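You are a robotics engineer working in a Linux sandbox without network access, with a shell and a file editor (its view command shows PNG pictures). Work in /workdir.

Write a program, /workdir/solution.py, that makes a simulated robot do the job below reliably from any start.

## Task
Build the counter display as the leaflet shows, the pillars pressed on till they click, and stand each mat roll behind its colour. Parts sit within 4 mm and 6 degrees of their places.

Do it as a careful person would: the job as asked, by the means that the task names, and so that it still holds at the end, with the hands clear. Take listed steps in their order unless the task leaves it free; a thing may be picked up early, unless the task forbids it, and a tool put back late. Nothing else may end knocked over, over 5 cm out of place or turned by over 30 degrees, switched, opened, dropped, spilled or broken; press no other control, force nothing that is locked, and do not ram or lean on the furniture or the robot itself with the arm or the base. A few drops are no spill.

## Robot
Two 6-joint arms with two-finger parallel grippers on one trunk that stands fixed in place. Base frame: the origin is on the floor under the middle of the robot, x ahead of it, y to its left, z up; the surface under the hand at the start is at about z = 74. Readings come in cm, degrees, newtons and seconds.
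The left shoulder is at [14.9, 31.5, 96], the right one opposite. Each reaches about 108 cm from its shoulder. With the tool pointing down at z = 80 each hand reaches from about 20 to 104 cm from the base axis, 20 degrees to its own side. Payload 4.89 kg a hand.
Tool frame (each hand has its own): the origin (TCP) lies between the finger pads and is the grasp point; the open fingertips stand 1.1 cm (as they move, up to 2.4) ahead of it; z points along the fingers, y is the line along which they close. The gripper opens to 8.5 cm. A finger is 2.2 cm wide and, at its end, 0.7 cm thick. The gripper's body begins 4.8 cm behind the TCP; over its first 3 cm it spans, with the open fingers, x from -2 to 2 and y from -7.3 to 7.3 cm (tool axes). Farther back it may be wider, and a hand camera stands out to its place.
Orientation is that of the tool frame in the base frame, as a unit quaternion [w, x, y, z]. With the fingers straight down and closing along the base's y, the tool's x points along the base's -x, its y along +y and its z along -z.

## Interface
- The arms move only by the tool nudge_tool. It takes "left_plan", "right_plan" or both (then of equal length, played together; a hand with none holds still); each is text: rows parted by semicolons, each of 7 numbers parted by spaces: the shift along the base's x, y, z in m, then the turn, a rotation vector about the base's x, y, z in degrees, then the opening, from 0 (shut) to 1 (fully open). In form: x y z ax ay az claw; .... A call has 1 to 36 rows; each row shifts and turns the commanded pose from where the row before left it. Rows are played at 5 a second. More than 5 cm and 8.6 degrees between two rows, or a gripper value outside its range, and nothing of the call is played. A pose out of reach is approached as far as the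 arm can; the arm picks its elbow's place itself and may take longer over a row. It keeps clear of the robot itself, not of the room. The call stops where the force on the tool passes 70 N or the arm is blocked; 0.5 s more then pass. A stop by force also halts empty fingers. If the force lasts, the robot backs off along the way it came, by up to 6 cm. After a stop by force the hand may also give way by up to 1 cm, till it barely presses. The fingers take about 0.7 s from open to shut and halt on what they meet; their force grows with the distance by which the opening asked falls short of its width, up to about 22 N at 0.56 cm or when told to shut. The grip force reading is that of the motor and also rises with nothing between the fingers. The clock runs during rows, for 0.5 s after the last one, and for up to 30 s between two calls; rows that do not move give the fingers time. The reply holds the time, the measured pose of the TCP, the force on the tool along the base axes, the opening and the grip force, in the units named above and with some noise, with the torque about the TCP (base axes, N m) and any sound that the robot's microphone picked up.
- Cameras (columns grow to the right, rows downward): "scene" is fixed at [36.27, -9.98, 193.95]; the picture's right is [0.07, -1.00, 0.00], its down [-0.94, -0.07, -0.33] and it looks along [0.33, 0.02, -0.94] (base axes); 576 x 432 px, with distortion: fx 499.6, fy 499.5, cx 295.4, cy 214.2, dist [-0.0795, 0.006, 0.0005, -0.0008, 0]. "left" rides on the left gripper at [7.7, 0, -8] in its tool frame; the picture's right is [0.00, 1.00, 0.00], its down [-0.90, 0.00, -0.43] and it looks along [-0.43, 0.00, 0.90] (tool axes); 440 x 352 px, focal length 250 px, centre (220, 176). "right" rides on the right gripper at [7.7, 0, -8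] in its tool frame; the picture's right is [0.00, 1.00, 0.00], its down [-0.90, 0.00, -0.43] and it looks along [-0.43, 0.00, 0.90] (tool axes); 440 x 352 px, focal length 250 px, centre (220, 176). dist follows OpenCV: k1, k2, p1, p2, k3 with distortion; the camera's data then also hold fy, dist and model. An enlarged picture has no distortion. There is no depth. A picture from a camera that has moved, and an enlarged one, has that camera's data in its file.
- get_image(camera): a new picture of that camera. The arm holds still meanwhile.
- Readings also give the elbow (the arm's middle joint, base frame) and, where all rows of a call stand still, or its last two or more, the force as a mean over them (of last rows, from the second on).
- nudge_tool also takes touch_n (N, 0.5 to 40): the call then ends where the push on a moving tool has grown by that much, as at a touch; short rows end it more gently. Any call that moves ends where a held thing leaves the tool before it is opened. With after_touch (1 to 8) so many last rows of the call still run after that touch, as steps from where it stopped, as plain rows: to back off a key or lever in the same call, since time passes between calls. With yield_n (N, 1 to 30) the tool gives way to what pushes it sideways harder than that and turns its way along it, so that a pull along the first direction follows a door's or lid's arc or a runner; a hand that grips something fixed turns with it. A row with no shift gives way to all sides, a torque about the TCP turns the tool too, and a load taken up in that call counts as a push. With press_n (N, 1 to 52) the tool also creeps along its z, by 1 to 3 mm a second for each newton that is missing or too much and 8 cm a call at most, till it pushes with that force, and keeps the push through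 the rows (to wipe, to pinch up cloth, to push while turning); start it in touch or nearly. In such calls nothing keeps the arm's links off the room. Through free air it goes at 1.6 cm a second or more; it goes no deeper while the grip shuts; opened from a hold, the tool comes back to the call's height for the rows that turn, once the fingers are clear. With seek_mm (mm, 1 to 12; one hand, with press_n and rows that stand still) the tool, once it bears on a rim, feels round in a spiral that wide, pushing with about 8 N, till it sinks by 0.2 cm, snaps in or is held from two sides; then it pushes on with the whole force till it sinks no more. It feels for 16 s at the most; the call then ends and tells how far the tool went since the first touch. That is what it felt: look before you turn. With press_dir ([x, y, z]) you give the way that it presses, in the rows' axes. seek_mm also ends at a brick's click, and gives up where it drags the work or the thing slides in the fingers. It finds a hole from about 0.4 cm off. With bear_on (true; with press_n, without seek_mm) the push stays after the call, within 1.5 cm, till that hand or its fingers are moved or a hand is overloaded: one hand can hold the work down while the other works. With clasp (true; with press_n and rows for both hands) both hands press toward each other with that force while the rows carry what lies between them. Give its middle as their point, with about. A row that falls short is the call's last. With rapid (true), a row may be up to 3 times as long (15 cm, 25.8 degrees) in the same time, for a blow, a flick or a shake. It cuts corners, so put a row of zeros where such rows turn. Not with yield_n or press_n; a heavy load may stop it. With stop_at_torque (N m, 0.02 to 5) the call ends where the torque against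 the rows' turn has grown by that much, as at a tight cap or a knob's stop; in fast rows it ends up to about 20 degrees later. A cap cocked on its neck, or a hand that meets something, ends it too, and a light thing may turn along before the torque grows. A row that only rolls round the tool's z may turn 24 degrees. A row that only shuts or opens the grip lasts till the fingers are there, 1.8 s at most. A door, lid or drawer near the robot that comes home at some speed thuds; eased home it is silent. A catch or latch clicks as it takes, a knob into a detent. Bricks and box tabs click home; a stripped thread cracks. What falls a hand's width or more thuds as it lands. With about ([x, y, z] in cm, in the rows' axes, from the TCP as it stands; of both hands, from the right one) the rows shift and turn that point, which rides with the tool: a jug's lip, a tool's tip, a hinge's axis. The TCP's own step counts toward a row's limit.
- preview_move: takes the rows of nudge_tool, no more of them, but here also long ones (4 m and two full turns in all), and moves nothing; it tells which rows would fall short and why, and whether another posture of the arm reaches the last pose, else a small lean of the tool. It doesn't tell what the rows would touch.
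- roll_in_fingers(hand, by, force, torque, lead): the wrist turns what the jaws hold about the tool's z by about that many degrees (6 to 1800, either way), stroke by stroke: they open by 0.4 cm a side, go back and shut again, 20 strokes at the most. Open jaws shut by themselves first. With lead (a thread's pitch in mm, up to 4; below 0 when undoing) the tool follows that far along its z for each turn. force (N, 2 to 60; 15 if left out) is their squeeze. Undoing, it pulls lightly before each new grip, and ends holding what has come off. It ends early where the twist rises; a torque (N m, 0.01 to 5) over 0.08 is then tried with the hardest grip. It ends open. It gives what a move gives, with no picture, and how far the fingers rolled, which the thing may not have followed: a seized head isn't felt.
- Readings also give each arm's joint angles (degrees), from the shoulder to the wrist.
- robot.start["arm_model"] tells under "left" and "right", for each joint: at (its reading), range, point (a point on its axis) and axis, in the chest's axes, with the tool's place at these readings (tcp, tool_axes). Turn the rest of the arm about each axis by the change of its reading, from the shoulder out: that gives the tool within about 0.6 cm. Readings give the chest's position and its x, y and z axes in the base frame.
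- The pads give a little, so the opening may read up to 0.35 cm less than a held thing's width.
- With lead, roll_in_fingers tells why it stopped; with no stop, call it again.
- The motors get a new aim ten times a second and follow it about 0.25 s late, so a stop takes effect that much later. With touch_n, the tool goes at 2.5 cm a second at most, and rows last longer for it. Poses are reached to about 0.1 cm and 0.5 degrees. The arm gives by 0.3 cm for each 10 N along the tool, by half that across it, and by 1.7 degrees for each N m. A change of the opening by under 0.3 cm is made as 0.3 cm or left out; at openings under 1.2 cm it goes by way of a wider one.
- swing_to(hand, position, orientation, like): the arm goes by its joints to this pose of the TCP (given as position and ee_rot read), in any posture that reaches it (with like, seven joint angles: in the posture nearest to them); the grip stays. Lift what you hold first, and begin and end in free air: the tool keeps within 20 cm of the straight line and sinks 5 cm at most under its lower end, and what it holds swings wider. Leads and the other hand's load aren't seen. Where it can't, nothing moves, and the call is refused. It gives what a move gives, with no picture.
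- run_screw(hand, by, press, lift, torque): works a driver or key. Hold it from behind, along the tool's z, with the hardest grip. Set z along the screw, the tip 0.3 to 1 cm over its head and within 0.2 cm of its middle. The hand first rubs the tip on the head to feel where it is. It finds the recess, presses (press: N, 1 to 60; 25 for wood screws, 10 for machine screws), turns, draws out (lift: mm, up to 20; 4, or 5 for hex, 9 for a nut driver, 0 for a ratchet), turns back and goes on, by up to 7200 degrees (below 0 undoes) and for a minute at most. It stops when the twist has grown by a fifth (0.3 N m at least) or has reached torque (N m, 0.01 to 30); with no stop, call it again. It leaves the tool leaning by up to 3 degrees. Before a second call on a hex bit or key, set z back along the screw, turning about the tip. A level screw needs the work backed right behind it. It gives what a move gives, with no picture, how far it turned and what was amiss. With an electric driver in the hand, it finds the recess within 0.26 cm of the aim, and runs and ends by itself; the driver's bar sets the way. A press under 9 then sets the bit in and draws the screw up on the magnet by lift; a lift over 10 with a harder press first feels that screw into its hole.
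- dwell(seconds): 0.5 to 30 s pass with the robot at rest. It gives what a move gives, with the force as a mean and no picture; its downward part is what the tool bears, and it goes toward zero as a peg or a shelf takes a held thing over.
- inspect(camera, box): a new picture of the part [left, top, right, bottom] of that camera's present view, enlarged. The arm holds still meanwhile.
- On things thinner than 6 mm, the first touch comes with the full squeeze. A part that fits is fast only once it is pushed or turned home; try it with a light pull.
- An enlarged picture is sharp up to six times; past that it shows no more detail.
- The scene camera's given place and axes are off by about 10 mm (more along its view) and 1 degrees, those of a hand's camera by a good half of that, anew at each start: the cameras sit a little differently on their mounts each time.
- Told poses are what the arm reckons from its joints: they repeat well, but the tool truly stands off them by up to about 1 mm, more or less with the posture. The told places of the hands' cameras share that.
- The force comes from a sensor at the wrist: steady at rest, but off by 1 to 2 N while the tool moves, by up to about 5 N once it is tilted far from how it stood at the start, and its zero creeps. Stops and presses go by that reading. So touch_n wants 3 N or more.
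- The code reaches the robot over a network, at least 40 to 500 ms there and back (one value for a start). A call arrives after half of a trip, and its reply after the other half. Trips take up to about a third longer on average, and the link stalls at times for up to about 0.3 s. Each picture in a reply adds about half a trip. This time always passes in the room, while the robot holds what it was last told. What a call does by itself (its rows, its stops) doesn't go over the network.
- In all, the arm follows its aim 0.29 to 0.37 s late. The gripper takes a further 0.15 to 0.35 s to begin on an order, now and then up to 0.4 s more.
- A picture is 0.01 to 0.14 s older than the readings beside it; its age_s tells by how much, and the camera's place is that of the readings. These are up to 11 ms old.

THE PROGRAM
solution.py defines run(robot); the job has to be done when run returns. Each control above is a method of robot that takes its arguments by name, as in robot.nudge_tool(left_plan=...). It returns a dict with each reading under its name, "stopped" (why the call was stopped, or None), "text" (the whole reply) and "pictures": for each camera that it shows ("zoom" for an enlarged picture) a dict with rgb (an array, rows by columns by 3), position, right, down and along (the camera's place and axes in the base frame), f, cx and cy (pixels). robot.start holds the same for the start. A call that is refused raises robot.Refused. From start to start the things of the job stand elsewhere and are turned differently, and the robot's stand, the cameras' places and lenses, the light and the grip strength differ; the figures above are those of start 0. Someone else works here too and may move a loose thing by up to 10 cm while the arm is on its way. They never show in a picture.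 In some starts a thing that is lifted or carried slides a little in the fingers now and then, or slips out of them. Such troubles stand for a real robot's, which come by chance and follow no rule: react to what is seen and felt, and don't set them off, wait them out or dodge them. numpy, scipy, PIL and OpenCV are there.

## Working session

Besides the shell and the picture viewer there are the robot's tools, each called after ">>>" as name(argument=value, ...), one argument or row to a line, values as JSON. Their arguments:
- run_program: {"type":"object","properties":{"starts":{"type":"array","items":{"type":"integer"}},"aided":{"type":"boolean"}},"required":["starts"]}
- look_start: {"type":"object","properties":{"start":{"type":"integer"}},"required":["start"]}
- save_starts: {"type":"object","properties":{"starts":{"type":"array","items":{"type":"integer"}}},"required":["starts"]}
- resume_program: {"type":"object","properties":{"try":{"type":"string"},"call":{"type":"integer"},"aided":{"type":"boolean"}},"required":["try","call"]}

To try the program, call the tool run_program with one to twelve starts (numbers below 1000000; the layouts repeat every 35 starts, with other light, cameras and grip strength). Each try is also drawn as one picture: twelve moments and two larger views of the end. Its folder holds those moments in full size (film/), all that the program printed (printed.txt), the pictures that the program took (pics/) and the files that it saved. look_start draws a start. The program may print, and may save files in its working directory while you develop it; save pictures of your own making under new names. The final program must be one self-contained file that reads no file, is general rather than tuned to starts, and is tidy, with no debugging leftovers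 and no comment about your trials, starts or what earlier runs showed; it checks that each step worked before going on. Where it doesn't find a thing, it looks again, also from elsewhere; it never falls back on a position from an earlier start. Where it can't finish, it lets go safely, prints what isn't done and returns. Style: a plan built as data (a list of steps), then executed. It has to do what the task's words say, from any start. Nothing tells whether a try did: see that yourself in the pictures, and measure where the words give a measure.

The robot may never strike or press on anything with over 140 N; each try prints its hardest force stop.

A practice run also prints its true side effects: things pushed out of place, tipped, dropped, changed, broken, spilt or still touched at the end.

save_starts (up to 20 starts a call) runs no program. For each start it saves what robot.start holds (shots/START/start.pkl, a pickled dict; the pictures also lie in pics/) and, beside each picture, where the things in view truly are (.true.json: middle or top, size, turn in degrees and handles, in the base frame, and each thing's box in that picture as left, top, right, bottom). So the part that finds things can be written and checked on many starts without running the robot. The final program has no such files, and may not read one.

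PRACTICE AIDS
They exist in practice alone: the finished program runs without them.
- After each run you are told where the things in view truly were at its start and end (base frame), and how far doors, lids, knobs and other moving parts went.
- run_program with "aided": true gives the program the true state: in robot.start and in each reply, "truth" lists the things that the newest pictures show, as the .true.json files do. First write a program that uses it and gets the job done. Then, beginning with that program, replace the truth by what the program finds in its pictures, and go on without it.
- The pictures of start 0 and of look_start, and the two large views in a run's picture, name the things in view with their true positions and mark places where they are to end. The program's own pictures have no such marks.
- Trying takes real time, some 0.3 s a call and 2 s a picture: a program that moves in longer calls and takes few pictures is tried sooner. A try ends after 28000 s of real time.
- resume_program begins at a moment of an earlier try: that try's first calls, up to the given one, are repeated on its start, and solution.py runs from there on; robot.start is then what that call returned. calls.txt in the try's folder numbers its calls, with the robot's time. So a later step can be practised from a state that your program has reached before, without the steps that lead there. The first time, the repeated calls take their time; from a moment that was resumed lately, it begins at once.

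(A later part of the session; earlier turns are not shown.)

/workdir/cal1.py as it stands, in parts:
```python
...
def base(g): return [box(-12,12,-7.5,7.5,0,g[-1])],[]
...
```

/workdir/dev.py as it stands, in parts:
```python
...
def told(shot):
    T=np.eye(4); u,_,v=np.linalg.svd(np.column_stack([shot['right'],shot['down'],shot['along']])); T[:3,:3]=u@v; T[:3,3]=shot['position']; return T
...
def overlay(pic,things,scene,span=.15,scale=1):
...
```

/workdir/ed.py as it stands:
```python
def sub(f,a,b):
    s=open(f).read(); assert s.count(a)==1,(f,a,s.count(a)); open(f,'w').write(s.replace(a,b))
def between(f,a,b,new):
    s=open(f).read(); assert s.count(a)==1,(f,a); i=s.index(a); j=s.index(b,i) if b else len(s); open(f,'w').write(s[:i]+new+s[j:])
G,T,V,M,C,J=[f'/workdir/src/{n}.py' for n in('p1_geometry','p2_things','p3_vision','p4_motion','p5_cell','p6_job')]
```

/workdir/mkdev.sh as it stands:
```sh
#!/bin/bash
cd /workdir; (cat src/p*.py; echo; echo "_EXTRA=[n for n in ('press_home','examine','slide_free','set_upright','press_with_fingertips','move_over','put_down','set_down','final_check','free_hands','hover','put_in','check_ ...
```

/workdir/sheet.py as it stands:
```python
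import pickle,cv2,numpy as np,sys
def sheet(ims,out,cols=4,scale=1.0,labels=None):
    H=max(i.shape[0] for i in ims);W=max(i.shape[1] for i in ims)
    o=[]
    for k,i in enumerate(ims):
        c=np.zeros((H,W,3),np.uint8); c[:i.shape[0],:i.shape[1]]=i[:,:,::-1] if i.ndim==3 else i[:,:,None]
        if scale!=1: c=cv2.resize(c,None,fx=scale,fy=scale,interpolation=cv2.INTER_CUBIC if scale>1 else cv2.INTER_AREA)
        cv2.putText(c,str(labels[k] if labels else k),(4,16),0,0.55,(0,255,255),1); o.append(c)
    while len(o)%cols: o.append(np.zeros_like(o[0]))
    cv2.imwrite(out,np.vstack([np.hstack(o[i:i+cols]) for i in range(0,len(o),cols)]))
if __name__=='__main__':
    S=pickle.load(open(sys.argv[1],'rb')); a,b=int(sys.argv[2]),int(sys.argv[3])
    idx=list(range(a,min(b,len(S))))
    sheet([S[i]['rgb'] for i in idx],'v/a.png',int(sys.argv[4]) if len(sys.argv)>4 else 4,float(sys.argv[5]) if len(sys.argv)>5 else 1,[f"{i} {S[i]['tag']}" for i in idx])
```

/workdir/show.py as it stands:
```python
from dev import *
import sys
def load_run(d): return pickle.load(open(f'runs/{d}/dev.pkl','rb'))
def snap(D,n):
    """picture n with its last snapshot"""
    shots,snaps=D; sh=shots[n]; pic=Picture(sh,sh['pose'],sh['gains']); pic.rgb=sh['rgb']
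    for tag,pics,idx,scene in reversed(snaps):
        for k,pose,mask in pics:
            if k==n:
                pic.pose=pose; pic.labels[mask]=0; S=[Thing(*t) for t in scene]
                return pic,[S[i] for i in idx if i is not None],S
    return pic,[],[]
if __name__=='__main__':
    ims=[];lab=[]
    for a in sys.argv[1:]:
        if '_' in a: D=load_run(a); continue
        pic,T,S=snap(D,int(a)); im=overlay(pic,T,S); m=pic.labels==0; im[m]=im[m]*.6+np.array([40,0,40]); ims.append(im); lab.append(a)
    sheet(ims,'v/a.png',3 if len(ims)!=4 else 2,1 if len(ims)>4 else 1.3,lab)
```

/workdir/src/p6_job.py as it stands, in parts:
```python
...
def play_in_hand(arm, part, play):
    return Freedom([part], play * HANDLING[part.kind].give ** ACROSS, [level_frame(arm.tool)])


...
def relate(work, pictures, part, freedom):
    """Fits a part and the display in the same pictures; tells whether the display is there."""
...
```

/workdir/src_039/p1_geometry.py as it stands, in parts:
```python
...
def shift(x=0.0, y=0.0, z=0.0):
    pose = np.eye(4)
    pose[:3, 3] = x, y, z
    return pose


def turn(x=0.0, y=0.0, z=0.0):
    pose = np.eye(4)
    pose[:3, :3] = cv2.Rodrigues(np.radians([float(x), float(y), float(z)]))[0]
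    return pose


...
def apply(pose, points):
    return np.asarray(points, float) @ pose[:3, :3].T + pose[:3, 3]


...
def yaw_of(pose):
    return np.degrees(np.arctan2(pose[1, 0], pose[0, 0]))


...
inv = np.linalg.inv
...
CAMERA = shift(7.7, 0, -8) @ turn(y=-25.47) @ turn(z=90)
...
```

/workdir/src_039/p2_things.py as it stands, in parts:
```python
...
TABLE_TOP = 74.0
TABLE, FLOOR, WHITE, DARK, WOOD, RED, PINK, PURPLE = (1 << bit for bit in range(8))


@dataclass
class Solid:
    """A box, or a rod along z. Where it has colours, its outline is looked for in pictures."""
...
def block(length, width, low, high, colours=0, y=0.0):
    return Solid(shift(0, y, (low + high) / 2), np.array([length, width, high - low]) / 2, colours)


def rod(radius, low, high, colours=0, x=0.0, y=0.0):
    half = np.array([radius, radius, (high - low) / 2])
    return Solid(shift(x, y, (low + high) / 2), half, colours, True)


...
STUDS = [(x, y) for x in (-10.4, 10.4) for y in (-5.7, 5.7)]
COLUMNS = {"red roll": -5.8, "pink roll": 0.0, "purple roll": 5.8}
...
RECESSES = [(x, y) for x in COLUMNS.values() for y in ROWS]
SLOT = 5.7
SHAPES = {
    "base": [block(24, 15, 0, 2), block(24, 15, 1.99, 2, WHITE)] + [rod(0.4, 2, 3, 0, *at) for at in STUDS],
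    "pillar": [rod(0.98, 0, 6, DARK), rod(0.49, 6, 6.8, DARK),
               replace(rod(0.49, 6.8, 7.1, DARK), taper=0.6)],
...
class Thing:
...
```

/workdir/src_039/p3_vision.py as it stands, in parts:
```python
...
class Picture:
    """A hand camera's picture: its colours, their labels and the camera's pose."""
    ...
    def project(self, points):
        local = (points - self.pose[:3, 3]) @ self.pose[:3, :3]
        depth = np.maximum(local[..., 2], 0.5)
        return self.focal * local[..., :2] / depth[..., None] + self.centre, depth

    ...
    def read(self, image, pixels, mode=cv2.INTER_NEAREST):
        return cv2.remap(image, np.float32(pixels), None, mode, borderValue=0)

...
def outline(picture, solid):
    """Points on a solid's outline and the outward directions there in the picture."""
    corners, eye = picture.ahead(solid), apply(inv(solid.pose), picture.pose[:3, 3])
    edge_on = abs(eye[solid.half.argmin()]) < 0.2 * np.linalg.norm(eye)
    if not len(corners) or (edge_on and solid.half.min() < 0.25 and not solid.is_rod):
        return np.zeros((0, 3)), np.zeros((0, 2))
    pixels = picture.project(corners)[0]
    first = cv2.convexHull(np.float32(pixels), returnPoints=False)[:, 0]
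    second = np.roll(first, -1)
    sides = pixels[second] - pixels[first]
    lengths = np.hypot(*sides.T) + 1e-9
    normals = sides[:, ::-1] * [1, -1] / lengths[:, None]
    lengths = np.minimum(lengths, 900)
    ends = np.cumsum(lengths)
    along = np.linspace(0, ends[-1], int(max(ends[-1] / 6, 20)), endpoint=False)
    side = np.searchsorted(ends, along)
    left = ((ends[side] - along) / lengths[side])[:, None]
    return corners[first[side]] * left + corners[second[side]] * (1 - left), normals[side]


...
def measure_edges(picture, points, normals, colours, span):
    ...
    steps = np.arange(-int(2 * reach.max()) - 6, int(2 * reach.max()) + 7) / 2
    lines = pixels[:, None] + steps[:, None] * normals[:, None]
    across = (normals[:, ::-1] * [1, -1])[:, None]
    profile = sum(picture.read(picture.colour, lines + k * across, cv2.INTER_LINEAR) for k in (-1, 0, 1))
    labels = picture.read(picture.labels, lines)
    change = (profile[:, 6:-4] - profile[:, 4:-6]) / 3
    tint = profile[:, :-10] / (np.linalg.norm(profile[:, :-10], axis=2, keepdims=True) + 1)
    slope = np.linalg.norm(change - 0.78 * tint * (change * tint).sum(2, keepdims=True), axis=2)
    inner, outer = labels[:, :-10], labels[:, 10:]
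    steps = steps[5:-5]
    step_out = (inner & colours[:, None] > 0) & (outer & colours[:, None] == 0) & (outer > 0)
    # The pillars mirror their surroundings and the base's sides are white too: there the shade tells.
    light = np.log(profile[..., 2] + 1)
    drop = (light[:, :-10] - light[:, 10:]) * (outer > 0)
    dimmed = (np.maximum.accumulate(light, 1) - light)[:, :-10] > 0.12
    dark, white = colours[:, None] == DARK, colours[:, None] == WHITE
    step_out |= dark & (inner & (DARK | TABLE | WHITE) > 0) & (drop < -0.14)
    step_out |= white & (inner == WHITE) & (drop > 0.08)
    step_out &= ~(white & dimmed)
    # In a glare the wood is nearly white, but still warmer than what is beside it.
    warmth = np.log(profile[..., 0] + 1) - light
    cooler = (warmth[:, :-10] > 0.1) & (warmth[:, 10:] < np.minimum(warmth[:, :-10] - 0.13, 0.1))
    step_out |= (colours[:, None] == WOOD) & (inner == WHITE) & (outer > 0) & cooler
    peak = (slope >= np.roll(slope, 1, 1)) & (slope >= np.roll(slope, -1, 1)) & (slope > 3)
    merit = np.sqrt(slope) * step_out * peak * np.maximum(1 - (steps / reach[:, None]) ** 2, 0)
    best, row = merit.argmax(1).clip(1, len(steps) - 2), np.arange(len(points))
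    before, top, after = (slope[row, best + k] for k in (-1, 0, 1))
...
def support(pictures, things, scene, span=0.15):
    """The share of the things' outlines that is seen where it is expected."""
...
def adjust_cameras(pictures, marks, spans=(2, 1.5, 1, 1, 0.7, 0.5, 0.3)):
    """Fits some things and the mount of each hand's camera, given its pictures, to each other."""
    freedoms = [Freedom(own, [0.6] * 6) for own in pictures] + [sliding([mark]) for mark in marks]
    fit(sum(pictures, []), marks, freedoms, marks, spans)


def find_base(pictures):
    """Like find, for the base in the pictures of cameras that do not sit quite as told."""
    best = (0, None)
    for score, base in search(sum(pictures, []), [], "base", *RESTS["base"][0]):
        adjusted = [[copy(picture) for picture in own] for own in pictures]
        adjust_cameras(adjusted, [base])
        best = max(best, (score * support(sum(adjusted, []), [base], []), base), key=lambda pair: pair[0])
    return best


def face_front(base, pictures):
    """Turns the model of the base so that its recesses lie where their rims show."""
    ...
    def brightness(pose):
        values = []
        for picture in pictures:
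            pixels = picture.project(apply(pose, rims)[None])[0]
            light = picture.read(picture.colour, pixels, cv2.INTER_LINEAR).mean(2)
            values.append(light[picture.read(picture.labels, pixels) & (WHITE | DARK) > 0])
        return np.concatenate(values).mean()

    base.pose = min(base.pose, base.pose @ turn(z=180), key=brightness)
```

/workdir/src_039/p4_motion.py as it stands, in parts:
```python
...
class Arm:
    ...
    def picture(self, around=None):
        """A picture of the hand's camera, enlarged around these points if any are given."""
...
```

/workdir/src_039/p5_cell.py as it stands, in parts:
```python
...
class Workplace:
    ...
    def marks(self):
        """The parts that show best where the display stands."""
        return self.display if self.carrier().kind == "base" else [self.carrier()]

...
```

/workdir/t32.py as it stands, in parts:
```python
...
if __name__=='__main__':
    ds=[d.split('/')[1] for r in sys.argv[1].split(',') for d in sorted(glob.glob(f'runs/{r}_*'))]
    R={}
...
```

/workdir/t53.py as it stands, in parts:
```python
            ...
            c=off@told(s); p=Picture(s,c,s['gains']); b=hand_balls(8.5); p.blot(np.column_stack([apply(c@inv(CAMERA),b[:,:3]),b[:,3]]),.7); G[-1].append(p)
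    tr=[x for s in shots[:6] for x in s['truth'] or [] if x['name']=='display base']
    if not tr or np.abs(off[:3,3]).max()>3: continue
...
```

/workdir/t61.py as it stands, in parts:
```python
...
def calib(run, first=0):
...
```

View /workdir/v/a.png

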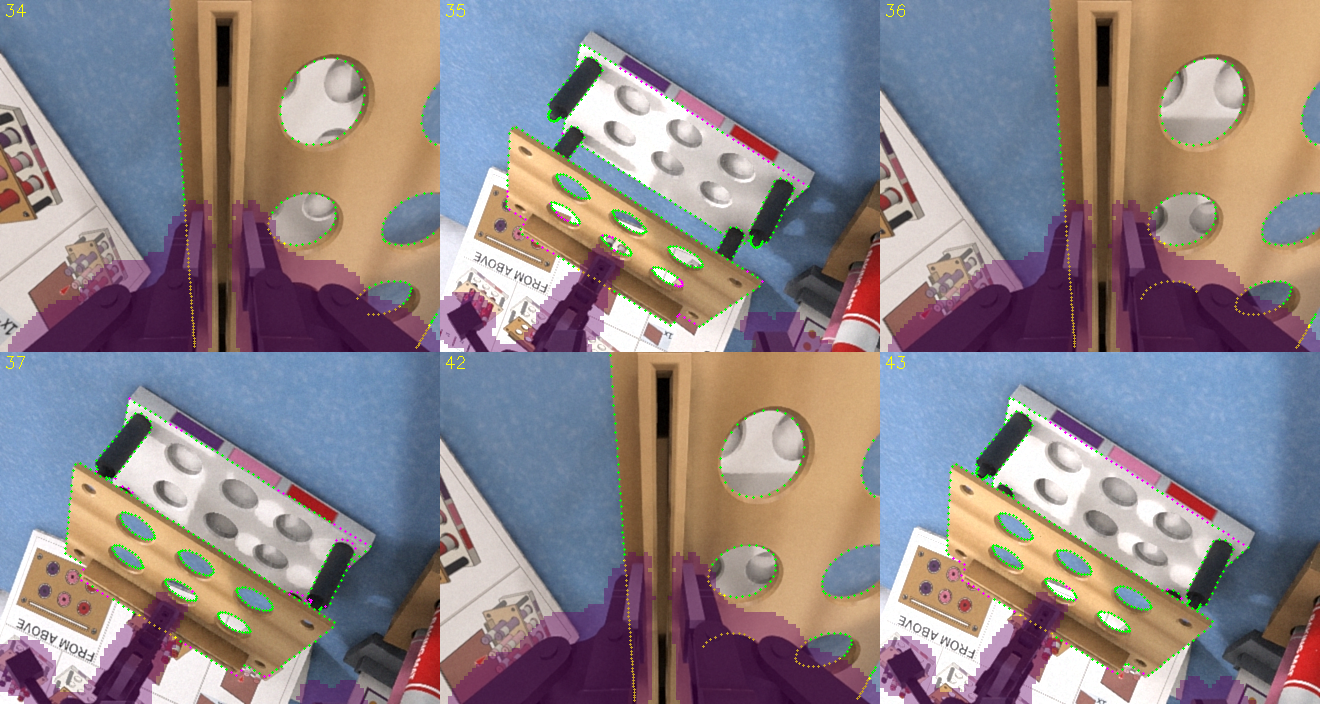

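```bash
cd /workdir && cat > t73.py <<'E'
from show import *
ims=[];lab=[];prof=[]
X,Z=np.meshgrid(np.arange(-12.5,12.5,.02),np.arange(2.4,-.4,-.02))
for d in sorted(glob.glob('runs/0[34][0289]_*')):
    try: shots,snaps=load_run(d[5:])
    except Exception: continue
    for tag,pics,idx,scene in snaps:
        if tag!='sight' or scene[idx[0]][0] not in('deck','pillar'): continue
        B=next(t[1] for t in scene if t[0]=='base')
        k,pose,mask=pics[-1]; eye=apply(inv(B),pose[:3,3])
        if eye[1]>-7.5-.55*np.linalg.norm(eye-(0,-7.5,1)): continue
        p=Picture(shots[k],pose,shots[k]['gains']); px,dep=p.project(apply(B,np.dstack([X,0*X-7.5,Z])))
        if (px<0).any() or (px>p.size).any(): continue
        S=[Thing(*t) for t in scene]; s=support([p],[t for t in S if t.kind=='base'],S)
        if s<.8: continue
        ims.append(np.float32(p.read(p.colour,px,cv2.INTER_LINEAR))); lab.append(d[5:]); break
print(len(ims)); m=np.median(ims,0)
out=np.vstack([np.uint8(i.clip(0,255)) for i in ims[:5]+[m]]); cv2.imwrite('v/a.png',out[...,::-1])
sat=m.max(2)-m.min(2)
row=sat[50:90].mean(0); e=np.diff(cv2.GaussianBlur(row[None],(0,0),2)[0])
from scipy.signal import find_peaks
print('x',X[0,find_peaks(abs(e),height=abs(e).max()*.2)[0]])
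for x in(-5.8,0,5.8):
    c=sat[:,abs(X[0]-x)<2].mean(1); e=np.diff(c); print(x,Z[e.argmax(),0],Z[e.argmin(),0])
E
python3 t73.py
```

```text
4
x [-12.44 -11.82  -8.1   -3.56  -2.4    2.36   3.52   8.06  12.06]
-5.8 1.6799999999999993 0.3799999999999981
0 1.7599999999999993 0.3599999999999981
5.8 1.6999999999999993 0.43999999999999817
```

View /workdir/v/a.png

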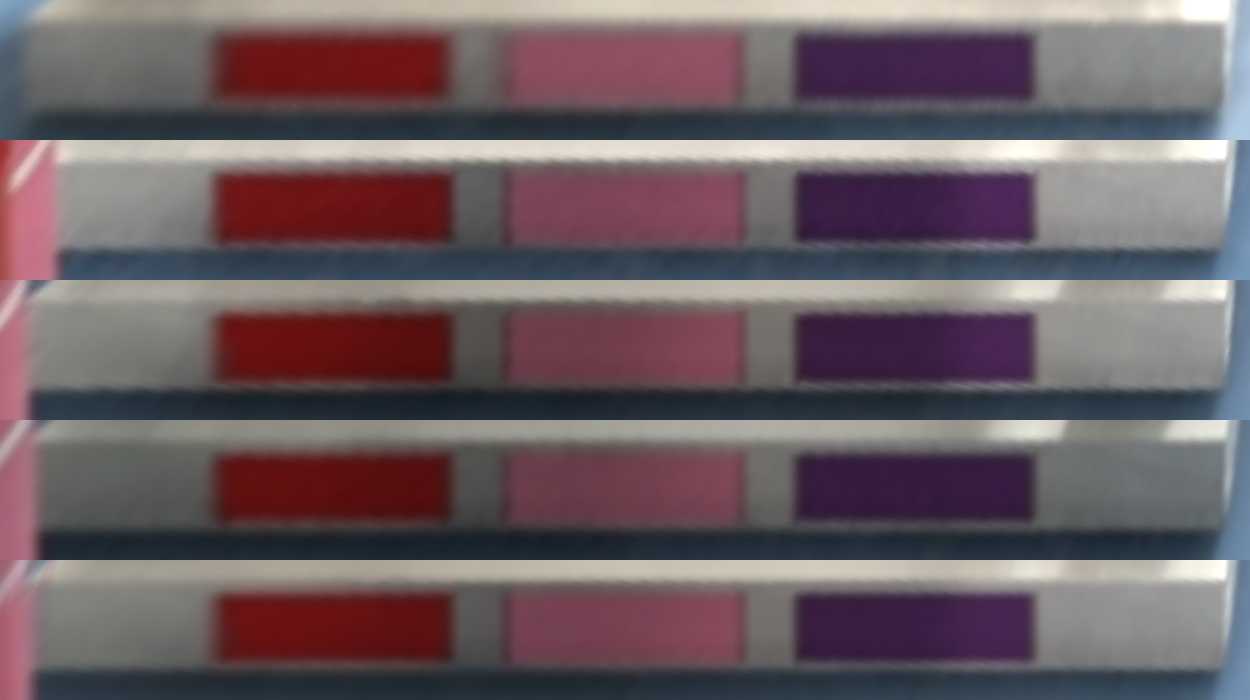

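```bash
cd /workdir && cat > t74.py <<'E'
# base fit at the pillar and deck steps, from disturbed guesses
from show import *
import dev, types, os
from multiprocessing import Pool
def MOUNT(shots,k):
    best=None
    for j in (0,3):
        m=inv(told(shots[j]))@shots[j]['pose']; mk=inv(told(shots[k]))@shots[k]['pose']
        e=np.abs(m[:3,:3]-mk[:3,:3]).sum()
        if best is None or e<best[0]: best=(e,m)
    return best[1]
def one(d):
    D=load_run(d); shots,snaps=D; out=[]; count={}
    loc=[s for s in snaps if s[0]=='locate']
    if not loc: return out
    B0=next(t[1] for t in loc[0][3] if t[0]=='base'); t0=[t for s in shots[:14] for t in s['truth'] if t['name']=='display base'][-1]
    for tag,pics,idx,scene in snaps:
        if tag!='sight' or scene[idx[1]][0]!='base': continue
        kind=scene[idx[0]][0]; key=(kind,len(idx)); count[key]=count.get(key,0)+1
        if count[key]>(2 if kind=='deck' else 1): continue
        q=[t for k,_,_ in pics for t in shots[k]['truth'] if t['name']=='display base']
        if not q or np.abs(np.subtract(q[0]['centre'],t0['centre'])).max()>.11 or q[0]['yaw']!=t0['yaw']: continue
        P=[snap(D,k)[0] for k,_,_ in pics]; poses=[told(shots[k])@MOUNT(shots,k) for k,_,_ in pics]
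        for sign in (-1,1):
            for p,pose in zip(P,poses): p.pose=pose
            S=[Thing(*t) for t in scene]; part=S[idx[0]]; marks=[S[i] for i in idx[1:]]
            M=B0@shift(*np.random.default_rng(pics[0][0]+sign).normal(0,.1,2))@turn(z=.6*sign)@inv(marks[0].pose)
            for m in marks: m.pose=M@m.pose
            arm=types.SimpleNamespace(load=part,tool=P[0].pose@inv(CAMERA))
            work=types.SimpleNamespace(marks=lambda:marks,display=marks,things=S)
            ok=dev.relate(work,P,part,dev.play_in_hand(arm,part,dev.STEADY)); E=inv(B0)@marks[0].pose
            out.append((kind,d,pics[0][0],np.hypot(*E[:2,3]),abs(yaw_of(E)),support(P,marks,S),ok))
    return out
if __name__=='__main__':
    ds=[d.split('/')[1] for r in sys.argv[1].split(',') for d in sorted(glob.glob(f'runs/{r}_*'))]
    R=[x for r in Pool(2).map(one,ds) for x in r]
    for kind in('pillar','deck'):
        r=[x for x in R if x[0]==kind]; v=np.array([x[3:6] for x in r])
        print(kind,len(r),'shift',np.percentile(v[:,0],[50,90,100]),'yaw',np.percentile(v[:,1],[50,90,98,100]),'sup',np.percentile(v[:,2],[0,2,10,50]),'lost',sum(not x[6] for x in r))
        print('   ',[(x[1],x[2],round(x[3],2).item(),round(x[4],1).item()) for x in sorted(r,key=lambda x:-x[4]-5*x[3])[:7]])
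E
time python3 t74.py 038,039,040
python3 - <<'E'
from ed import *
sub(T,'''TABLE, FLOOR, WHITE, DARK, WOOD, RED, PINK, PURPLE = (1 << bit for bit in range(8))
''','''TABLE, FLOOR, WHITE, DARK, WOOD, RED, PINK, PURPLE = (1 << bit for bit in range(8))
GAUDY = RED | PINK | PURPLE
''')
sub(T,'''    "base": [block(24, 15, 0, 2), block(24, 15, 1.99, 2, WHITE)] + [rod(0.4, 2, 3, 0, *at) for at in STUDS],
''','''    "base": [block(24, 15, 0, 2), block(24, 15, 1.99, 2, WHITE)] + TAGS
    + [rod(0.4, 2, 3, 0, *at) for at in STUDS],
''')
sub(T,'''SLOT = 5.7
''','''SLOT = 5.7
TAGS = [Solid(shift(x, -7.5, 1.04), np.array([2.33, 0.01, 0.68]), GAUDY) for x in COLUMNS.values()]
''')
sub(V,'''    inner, outer = labels[:, :-10], labels[:, 10:]
''','''    dark, white = colours[:, None] == DARK, colours[:, None] == WHITE
    inner, outer = labels[:, :-10], labels[:, 10:]
    outer = np.where(white & (outer & GAUDY > 0), 0, outer)  # a tag's rim would pass for the base's edge
''')
sub(V,'''    dark, white = colours[:, None] == DARK, colours[:, None] == WHITE
    step_out |= dark''','''    step_out |= dark''')
E
time python3 t74.py 038,039,040
```

```text
pillar 268 shift [0.08 0.16 0.37] yaw [0.06 0.19 0.28 0.74] sup [0.63 0.78 0.9  0.94] lost 0
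    [('039_start87', 22, 0.37, 0.1), ('039_start87', 22, 0.37, 0.1), ('038_start72', 15, 0.34, 0.1), ('038_start72', 15, 0.34, 0.1), ('039_start87', 26, 0.34, 0.0), ('039_start87', 26, 0.34, 0.0), ('038_start71', 19, 0.14, 0.7)]
deck 112 shift [0.09 0.16 0.39] yaw [0.09 0.21 0.27 0.35] sup [0.55 0.56 0.68 0.86] lost 0
    [('040_start108', 26, 0.39, 0.2), ('040_start108', 26, 0.39, 0.2), ('040_start108', 28, 0.24, 0.2), ('040_start108', 28, 0.24, 0.2), ('040_start109', 25, 0.24, 0.0), ('040_start109', 25, 0.24, 0.0), ('040_start109', 27, 0.23, 0.0)]
pillar 268 shift [0.09 0.16 0.37] yaw [0.06 0.17 0.27 0.44] sup [0.63 0.78 0.87 0.94] lost 0
    [('039_start87', 22, 0.37, 0.1), ('039_start87', 22, 0.37, 0.1), ('038_start72', 15, 0.34, 0.1), ('038_start72', 15, 0.34, 0.1), ('039_start87', 26, 0.34, 0.0), ('039_start87', 26, 0.34, 0.0), ('040_start105', 20, 0.26, 0.1)]
deck 112 shift [0.09 0.17 0.39] yaw [0.1  0.21 0.27 0.39] sup [0.55 0.68 0.74 0.9 ] lost 0
    [('040_start108', 26, 0.39, 0.2), ('040_start108', 26, 0.39, 0.2), ('040_start108', 28, 0.24, 0.2), ('040_start108', 28, 0.24, 0.2), ('040_start109', 25, 0.24, 0.0), ('040_start109', 25, 0.24, 0.0), ('040_start109', 27, 0.23, 0.0)]
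real	1m42.170s
user	3m13.915s
sys	0m1.464s

real	1m49.428s
user	3m25.731s
sys	0m1.723s
```

```bash
cd /workdir && cat > t75.py <<'E'
from t74 import *
D=load_run('040_start94'); shots,snaps=D
for tag,pics,idx,scene in snaps:
    if tag!='sight' or scene[idx[0]][0]!='deck' or pics[0][0]>52: continue
    P=[snap(D,k)[0] for k,_,_ in pics]
    for p,(k,_,_) in zip(P,pics): p.pose=told(shots[k])@MOUNT(shots,k)
    S=[Thing(*t) for t in scene]; part=S[idx[0]]; marks=[S[i] for i in idx[1:]]; y0=yaw_of(marks[0].pose)
    arm=types.SimpleNamespace(load=part,tool=P[0].pose@inv(CAMERA)); work=types.SimpleNamespace(marks=lambda:marks,display=marks,things=S)
    dev.relate(work,P,part,dev.play_in_hand(arm,part,dev.STEADY)); print(pics[0][0],round(y0,2),'->',round(yaw_of(marks[0].pose),2),round(support(P,marks,S),2))
    if pics[0][0]==36: sheet([overlay(P[1],marks,S,scale=2),cv2.resize(PAL[P[1].labels],None,fx=2,fy=2)],'v/a.png',2,1,['37',''])
E
python3 t75.py; grep -A8 'STEP the deck' runs/040_start108/log.txt | cut -c1-200; grep -B1 -A3 'pic 22 ' runs/039_start87/log.txt | cut -c1-200
```

```text
34 -104.57 -> -104.57 0.91
36 -103.28 -> -104.56 0.83
38 -103.4 -> -104.63 0.82
40 -103.39 -> -104.62 0.82
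42 -104.63 -> -104.57 0.86
44 -103.4 -> -104.64 0.81
46 -103.37 -> -104.55 0.83
48 -103.34 -> -104.63 0.84
50 -104.64 -> -104.6 0.83
52 -103.35 -> -104.63 0.84
 227.9 #100 STEP the deck on the pillars
 231.6 #101   PICK deck right grip 20 tilt 0 at [83.90 -34.57 74] cost 0.1
 231.6 #102    settle deck True pic 25 moved [-.08 .02 0] sup 0.95 err [-.08 -.05 0] yaw 0.6 tilt 0.0/0
 235.8 #104    . r 5 None   p [87.09, -29.88, 77.22] F [0.3, 0.2, -0.5] gap 3.74
 249.0 #111   sight True pic 26 inhand [-.03 .03 .08] [-.11 .08 -.29] sup 0.89 carrier [-.16 .27] 0.07 sup 0.98 err [-.04 -.15 -.04] yaw -0.1 tilt 0.2/0 | err [-.07 .16 0] yaw -0.2
 252.4 #114   sight True pic 28 inhand [-.06 -.01 0] [.07 .08 .14] sup 0.96 carrier [.06 -.10] 0.02 sup 0.95 err [.03 -.15 -.13] yaw -0.3 tilt 0.4/0 | err [-.01 .07 0] yaw -0.2
 257.5 #116   . r 6    p [78.89, -1.26, 85.29] F [0.6, -1.0, -0.9] gap 1.48
 257.5 #118   sight True pic 30 inhand [0 .01 -.04] [.07 .15 -.01] sup 0.97 carrier [0 -.02] 0.01 sup 0.80 err [.03 -.12 -.03] yaw -0.4 tilt 0.2/0 | err [-.02 .05 0] yaw -0.2
 264.0 #123   CHECK pic 32 lean [-.19 .07] sup 0.96 carrier 0.76 err [.09 -.10 0] yaw -0.5 tilt 0.0/0
 191.9 #73     . l 5 None   p [70.37, -17.37, 76.63] F [1.2, 0.3, -0.1] gap 3.85
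 201.7 #78    sight True pic 22 inhand [-.13 .01 .20] [.18 -.10 -.21] sup 0.92 carrier [.44 -.04] -0.21 sup 0.96 err [.44 -.10 -.04] tilt 0.1/0 | err [.43 -.02 0] yaw -0.2
 203.7 #80    sight True pic 23 inhand [0 0 -.01] [-.03 .04 .05] sup 0.91 carrier [.04 0] -0.01 sup 0.95 err [.40 -.03 .06] tilt 0.4/0 | err [.47 -.02 0] yaw -0.2
 207.1 #82    . l 9    p [86.37, -9.45, 82.0] F [-0.3, 0.8, 0.3] gap 2.0
 209.2 #83    . l 20  heard snap p [86.39, -9.45, 81.86] F [-1.2, 1.6, 2.4] gap 2.0
```

View /workdir/v/a.png

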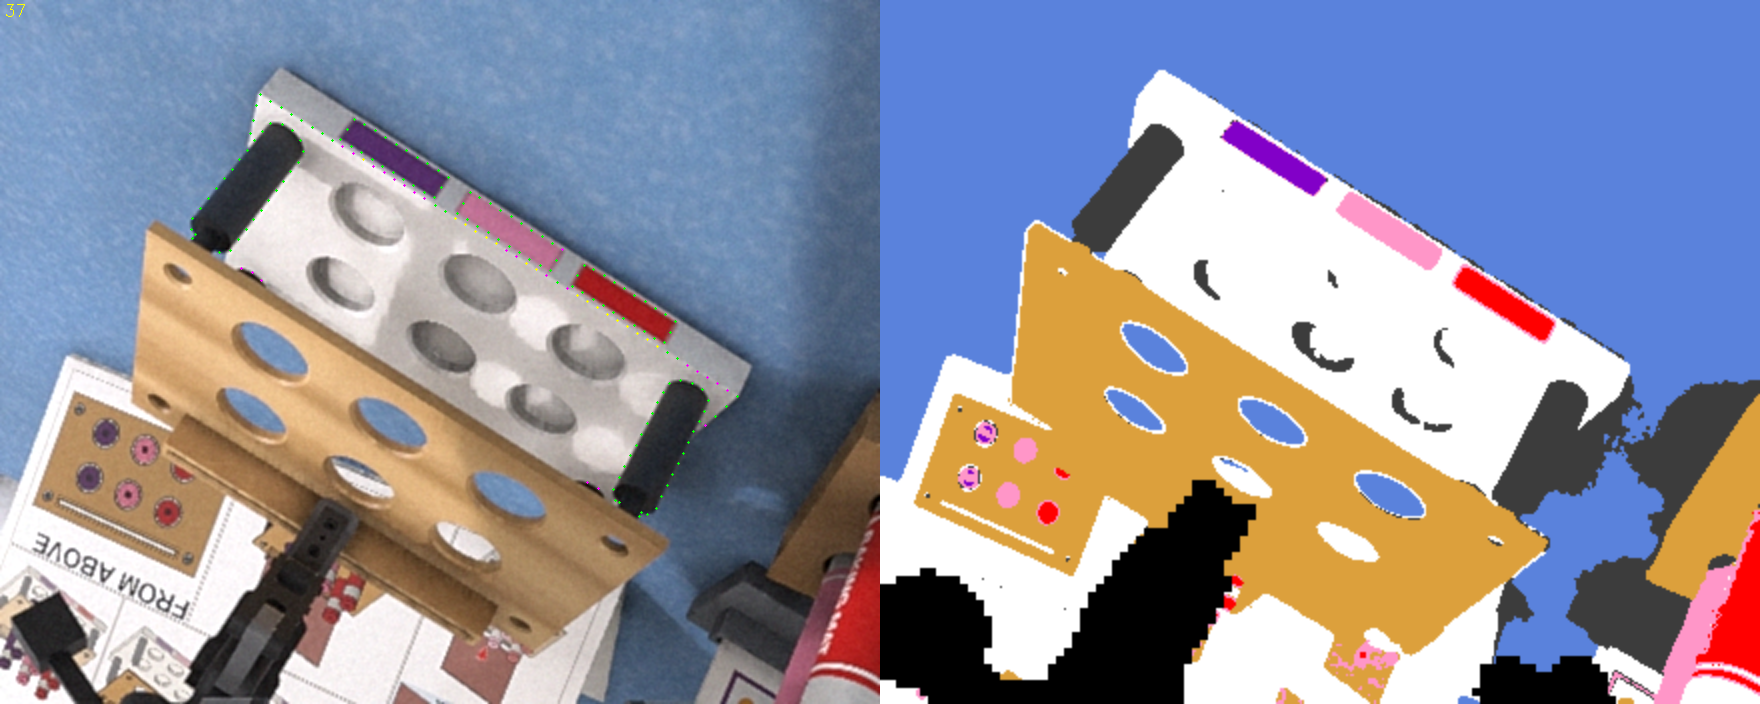

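```bash
cd /workdir && python3 - <<'E'
from ed import *
sub(V,'''        adjust_cameras(adjusted, [base])
        best = max(best, (score * support(sum(adjusted, []), [base], []), base), key=lambda pair: pair[0])
''','''        adjust_cameras(adjusted, [base])
        every = sum(adjusted, [])
        face_front(base, every)
        best = max(best, (score * support(every, [base], []), base), key=lambda pair: pair[0])
''')
sub(V,'''        return np.concatenate(values).mean()
''','''        return np.concatenate(values + [[255]]).mean()
''')
E
cat > t76.py <<'E'
from t61 import *
from multiprocessing import Pool
def one(d):
    G,marks,score=calib(d); base=marks[0]; every=G['right']+G['left']
    tr=[x for p in every for x in p.truth if x['name']=='display base'][-1]
    votes=np.zeros((3,3),int)
    for p in every:
        eye=apply(inv(base.pose),p.pose[:3,3])
        if eye[1]>-7.5-.25*np.linalg.norm(eye): continue
        for i,x in enumerate(COLUMNS.values()):
            l=p.read(p.labels,p.project(apply(base.pose,[(x+dx,-7.5,1.04) for dx in(-1,0,1)])[None])[0])
            votes[i]+=[(l==c).sum() for c in(RED,PINK,PURPLE)]
    return f"{d} {score:.2f} {[round(float(support(o,[base],marks)),2) for o in G.values()]} yaw {(yaw_of(base.pose)-tr['yaw']+180)%360-180:.1f} d {np.linalg.norm(base.pose[:2,3]-tr['centre'][:2]):.2f} tags {votes.argmax(1) if votes.sum(1).min() else '-'} {votes.max(1)}"
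ds=[d[5:] for r in sys.argv[1].split(',') for d in sorted(glob.glob(f'runs/{r}_*'))]
for r in Pool(2).map(one,ds): print(r)
E
time python3 t76.py 038,039,040
```

```text
038_start54 0.36 [0.94, 0.92] yaw 0.2 d 0.06 tags [0 1 2] [6 6 5]
038_start70 0.66 [0.88, 0.9] yaw -0.4 d 0.08 tags [1 1 1] [2 3 3]
038_start71 0.64 [0.91, 0.88] yaw 0.3 d 0.05 tags [0 1 2] [3 6 3]
038_start72 0.66 [0.91, 0.71] yaw 0.1 d 0.14 tags [0 1 2] [3 6 6]
038_start73 0.58 [0.83, 0.86] yaw -0.1 d 0.05 tags - [3 3 0]
038_start74 0.52 [0.92, 0.84] yaw 0.2 d 0.10 tags [0 1 1] [3 5 2]
038_start75 0.54 [0.85, 0.8] yaw 0.2 d 0.03 tags - [3 3 0]
038_start76 0.53 [0.93, 0.85] yaw -0.3 d 0.06 tags [0 1 2] [4 5 3]
038_start77 0.60 [0.93, 0.91] yaw -0.0 d 0.08 tags [0 1 2] [5 6 4]
038_start78 0.53 [0.82, 0.79] yaw 0.0 d 0.04 tags [0 1 2] [3 3 3]
038_start79 0.61 [0.97, 0.9] yaw 0.1 d 0.08 tags [0 1 2] [6 5 3]
038_start80 0.58 [0.87, 0.92] yaw -0.4 d 0.12 tags [0 1 2] [3 3 3]
039_start78 0.54 [0.82, 0.8] yaw 0.0 d 0.03 tags [0 1 2] [3 3 2]
039_start81 0.60 [0.86, 0.91] yaw -0.2 d 0.06 tags [0 1 2] [3 6 2]
039_start82 0.74 [0.95, 0.91] yaw -0.3 d 0.07 tags [0 1 2] [6 6 4]
039_start83 0.46 [0.92, 0.76] yaw 0.5 d 0.09 tags [1 1 1] [3 3 2]
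039_start84 0.63 [0.87, 0.89] yaw 0.1 d 0.16 tags [0 1 2] [3 6 3]
039_start85 0.61 [0.88, 0.9] yaw 0.3 d 0.05 tags [0 1 2] [3 3 3]
039_start86 0.68 [0.94, 0.91] yaw 0.2 d 0.18 tags [0 1 2] [6 6 6]
039_start87 0.61 [0.93, 0.88] yaw -0.1 d 0.02 tags [0 1 2] [3 6 3]
039_start88 0.59 [0.84, 0.86] yaw -0.2 d 0.05 tags - [0 0 0]
039_start89 0.55 [0.93, 0.85] yaw 0.2 d 0.06 tags [0 1 2] [6 6 4]
039_start90 0.68 [0.93, 0.93] yaw -0.4 d 0.07 tags [1 1 2] [5 6 3]
039_start91 0.53 [0.91, 0.79] yaw -0.3 d 0.18 tags [0 1 1] [4 6 3]
040_start105 0.71 [0.89, 0.91] yaw -0.3 d 0.12 tags [0 1 2] [2 3 3]
040_start106 0.68 [0.93, 0.89] yaw 0.2 d 0.08 tags [0 1 2] [4 6 6]
040_start107 0.67 [0.9, 0.93] yaw 0.5 d 0.11 tags [0 1 2] [4 6 5]
040_start108 0.47 [0.82, 0.58] yaw -0.2 d 0.12 tags - [3 3 0]
040_start109 0.61 [0.86, 0.82] yaw 0.1 d 0.11 tags [0 1 1] [3 5 4]
040_start110 0.53 [0.85, 0.81] yaw 0.4 d 0.02 tags - [1 3 0]
040_start111 0.61 [0.92, 0.85] yaw -0.4 d 0.05 tags [0 1 2] [3 5 3]
040_start81 0.60 [0.85, 0.9] yaw -0.3 d 0.09 tags [0 1 2] [3 6 2]
040_start86 0.68 [0.94, 0.91] yaw 0.3 d 0.15 tags [0 1 2] [6 6 6]
040_start92 0.65 [0.86, 0.86] yaw 0.0 d 0.03 tags - [0 0 0]
040_start93 0.59 [0.94, 0.9] yaw -0.2 d 0.14 tags [0 1 2] [6 6 6]
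040_start94 0.63 [0.85, 0.87] yaw -0.3 d 0.01 tags [0 1 2] [3 3 3]
real	0m59.584s
user	1m47.952s
sys	0m1.784s
```

```bash
cd /workdir && python3 - <<'E'
from ed import *
sub(V,'''    edge_on = abs(eye[solid.half.argmin()]) < 0.2 * np.linalg.norm(eye)
''','''    away = np.linalg.norm(eye)
    facing = abs(eye[solid.half.argmin()]) / away
    edge_on = facing < 0.2 or 2 * np.median(solid.half) * facing * picture.focal / away < 6
''')
E
time python3 t76.py 038,039,040 | cut -d' ' -f1-8 | sort -k2 | awk 'NR<=8 || NR%4==0'; python3 t74.py 038,039,040; python3 t75.py | head -4; python3 t71.py | grep -v dark | cut -c1-100
```

```text
038_start54 0.45 [0.99, 0.96] yaw 0.2 d 0.06
040_start108 0.53 [0.96, 0.66] yaw -0.2 d 0.12
038_start74 0.58 [0.98, 0.96] yaw 0.2 d 0.10
039_start91 0.58 [0.99, 0.79] yaw -0.3 d 0.19
039_start83 0.60 [0.97, 0.93] yaw 0.5 d 0.09
039_start89 0.60 [0.99, 0.94] yaw 0.2 d 0.06
038_start79 0.61 [0.98, 0.98] yaw 0.1 d 0.08
040_start93 0.62 [0.97, 0.98] yaw -0.2 d 0.15
039_start78 0.65 [0.97, 0.88] yaw 0.0 d 0.03
040_start110 0.68 [0.98, 0.98] yaw 0.4 d 0.02
039_start81 0.69 [0.98, 0.98] yaw -0.2 d 0.06
040_start86 0.70 [0.97, 0.99] yaw 0.3 d 0.15
038_start72 0.72 [0.97, 0.71] yaw 0.1 d 0.14
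040_start105 0.73 [0.99, 0.99] yaw -0.3 d 0.12
040_start92 0.76 [0.98, 0.99] yaw 0.0 d 0.03
pillar 268 shift [0.09 0.16 0.37] yaw [0.06 0.17 0.27 0.44] sup [0.63 0.78 0.87 0.94] lost 0
    [('039_start87', 22, 0.37, 0.1), ('039_start87', 22, 0.37, 0.1), ('038_start72', 15, 0.34, 0.1), ('038_start72', 15, 0.34, 0.1), ('039_start87', 26, 0.34, 0.0), ('039_start87', 26, 0.34, 0.0), ('040_start105', 20, 0.26, 0.1)]
deck 112 shift [0.09 0.17 0.39] yaw [0.1  0.21 0.27 0.39] sup [0.55 0.68 0.73 0.91] lost 0
    [('040_start108', 26, 0.39, 0.2), ('040_start108', 26, 0.39, 0.2), ('040_start108', 28, 0.24, 0.2), ('040_start108', 28, 0.24, 0.2), ('040_start109', 25, 0.24, 0.0), ('040_start109', 25, 0.24, 0.0), ('040_start109', 27, 0.23, 0.0)]
34 -104.57 -> -104.57 0.91
36 -103.28 -> -104.56 0.83
38 -103.4 -> -104.63 0.82
40 -103.39 -> -104.62 0.82
settle 42
   white support [0.09 0.3  0.58 0.74]
   shade white support [0.09 0.26 0.52 0.72]
[('031_start11', 61, array([0.09, 0.08, 0.09, 0.08])), ('031_start15', 52, array([0.34, 0.32, 0.33, 
sight 42
   white support [0.62 0.64 0.71 0.8 ]
   shade white support [0.51 0.6  0.66 0.79]
[('039_start90', 56, array([0.62, 0.62, 0.62, 0.62])), ('031_start22', 61, array([0.64, 0.63, 0.62, 
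check 42
   white support [0.14 0.18 0.47 0.79]
   shade white support [0.1  0.18 0.48 0.78]
[('038_start73', 56, array([0.14, 0.13, 0.1 , 0.17])), ('039_start84', 67, array([0.19, 0.19, 0.19, 
real	0m57.864s
user	1m45.425s
sys	0m1.096s
```

```bash
cd /workdir && ./mkdev.sh; python3 t61.py 040_start108 3 5 6 7 8 9 | head -12
```

```text
0.5340002782983718 [np.float64(0.9565217391304348), np.float64(0.6639004149377593)]
0 [1.31 1.2  1.14] 0.89
1 [1.2  1.1  1.04] 0.89
2 [1.28 1.19 1.14] 0.93
3 [1.03 0.99 0.95] 0.9
4 [0.99 0.96 0.92] 0.89
5 [1.23 1.16 1.11] 0.87
6 [1.41 1.35 1.27] 0.65
7 [1.47 1.39 1.3 ] 0.47
8 [1.21 1.16 1.11] 0.45
9 [1.19 1.15 1.1 ] 0.5
10 [1.48 1.37 1.29] 0.94
```

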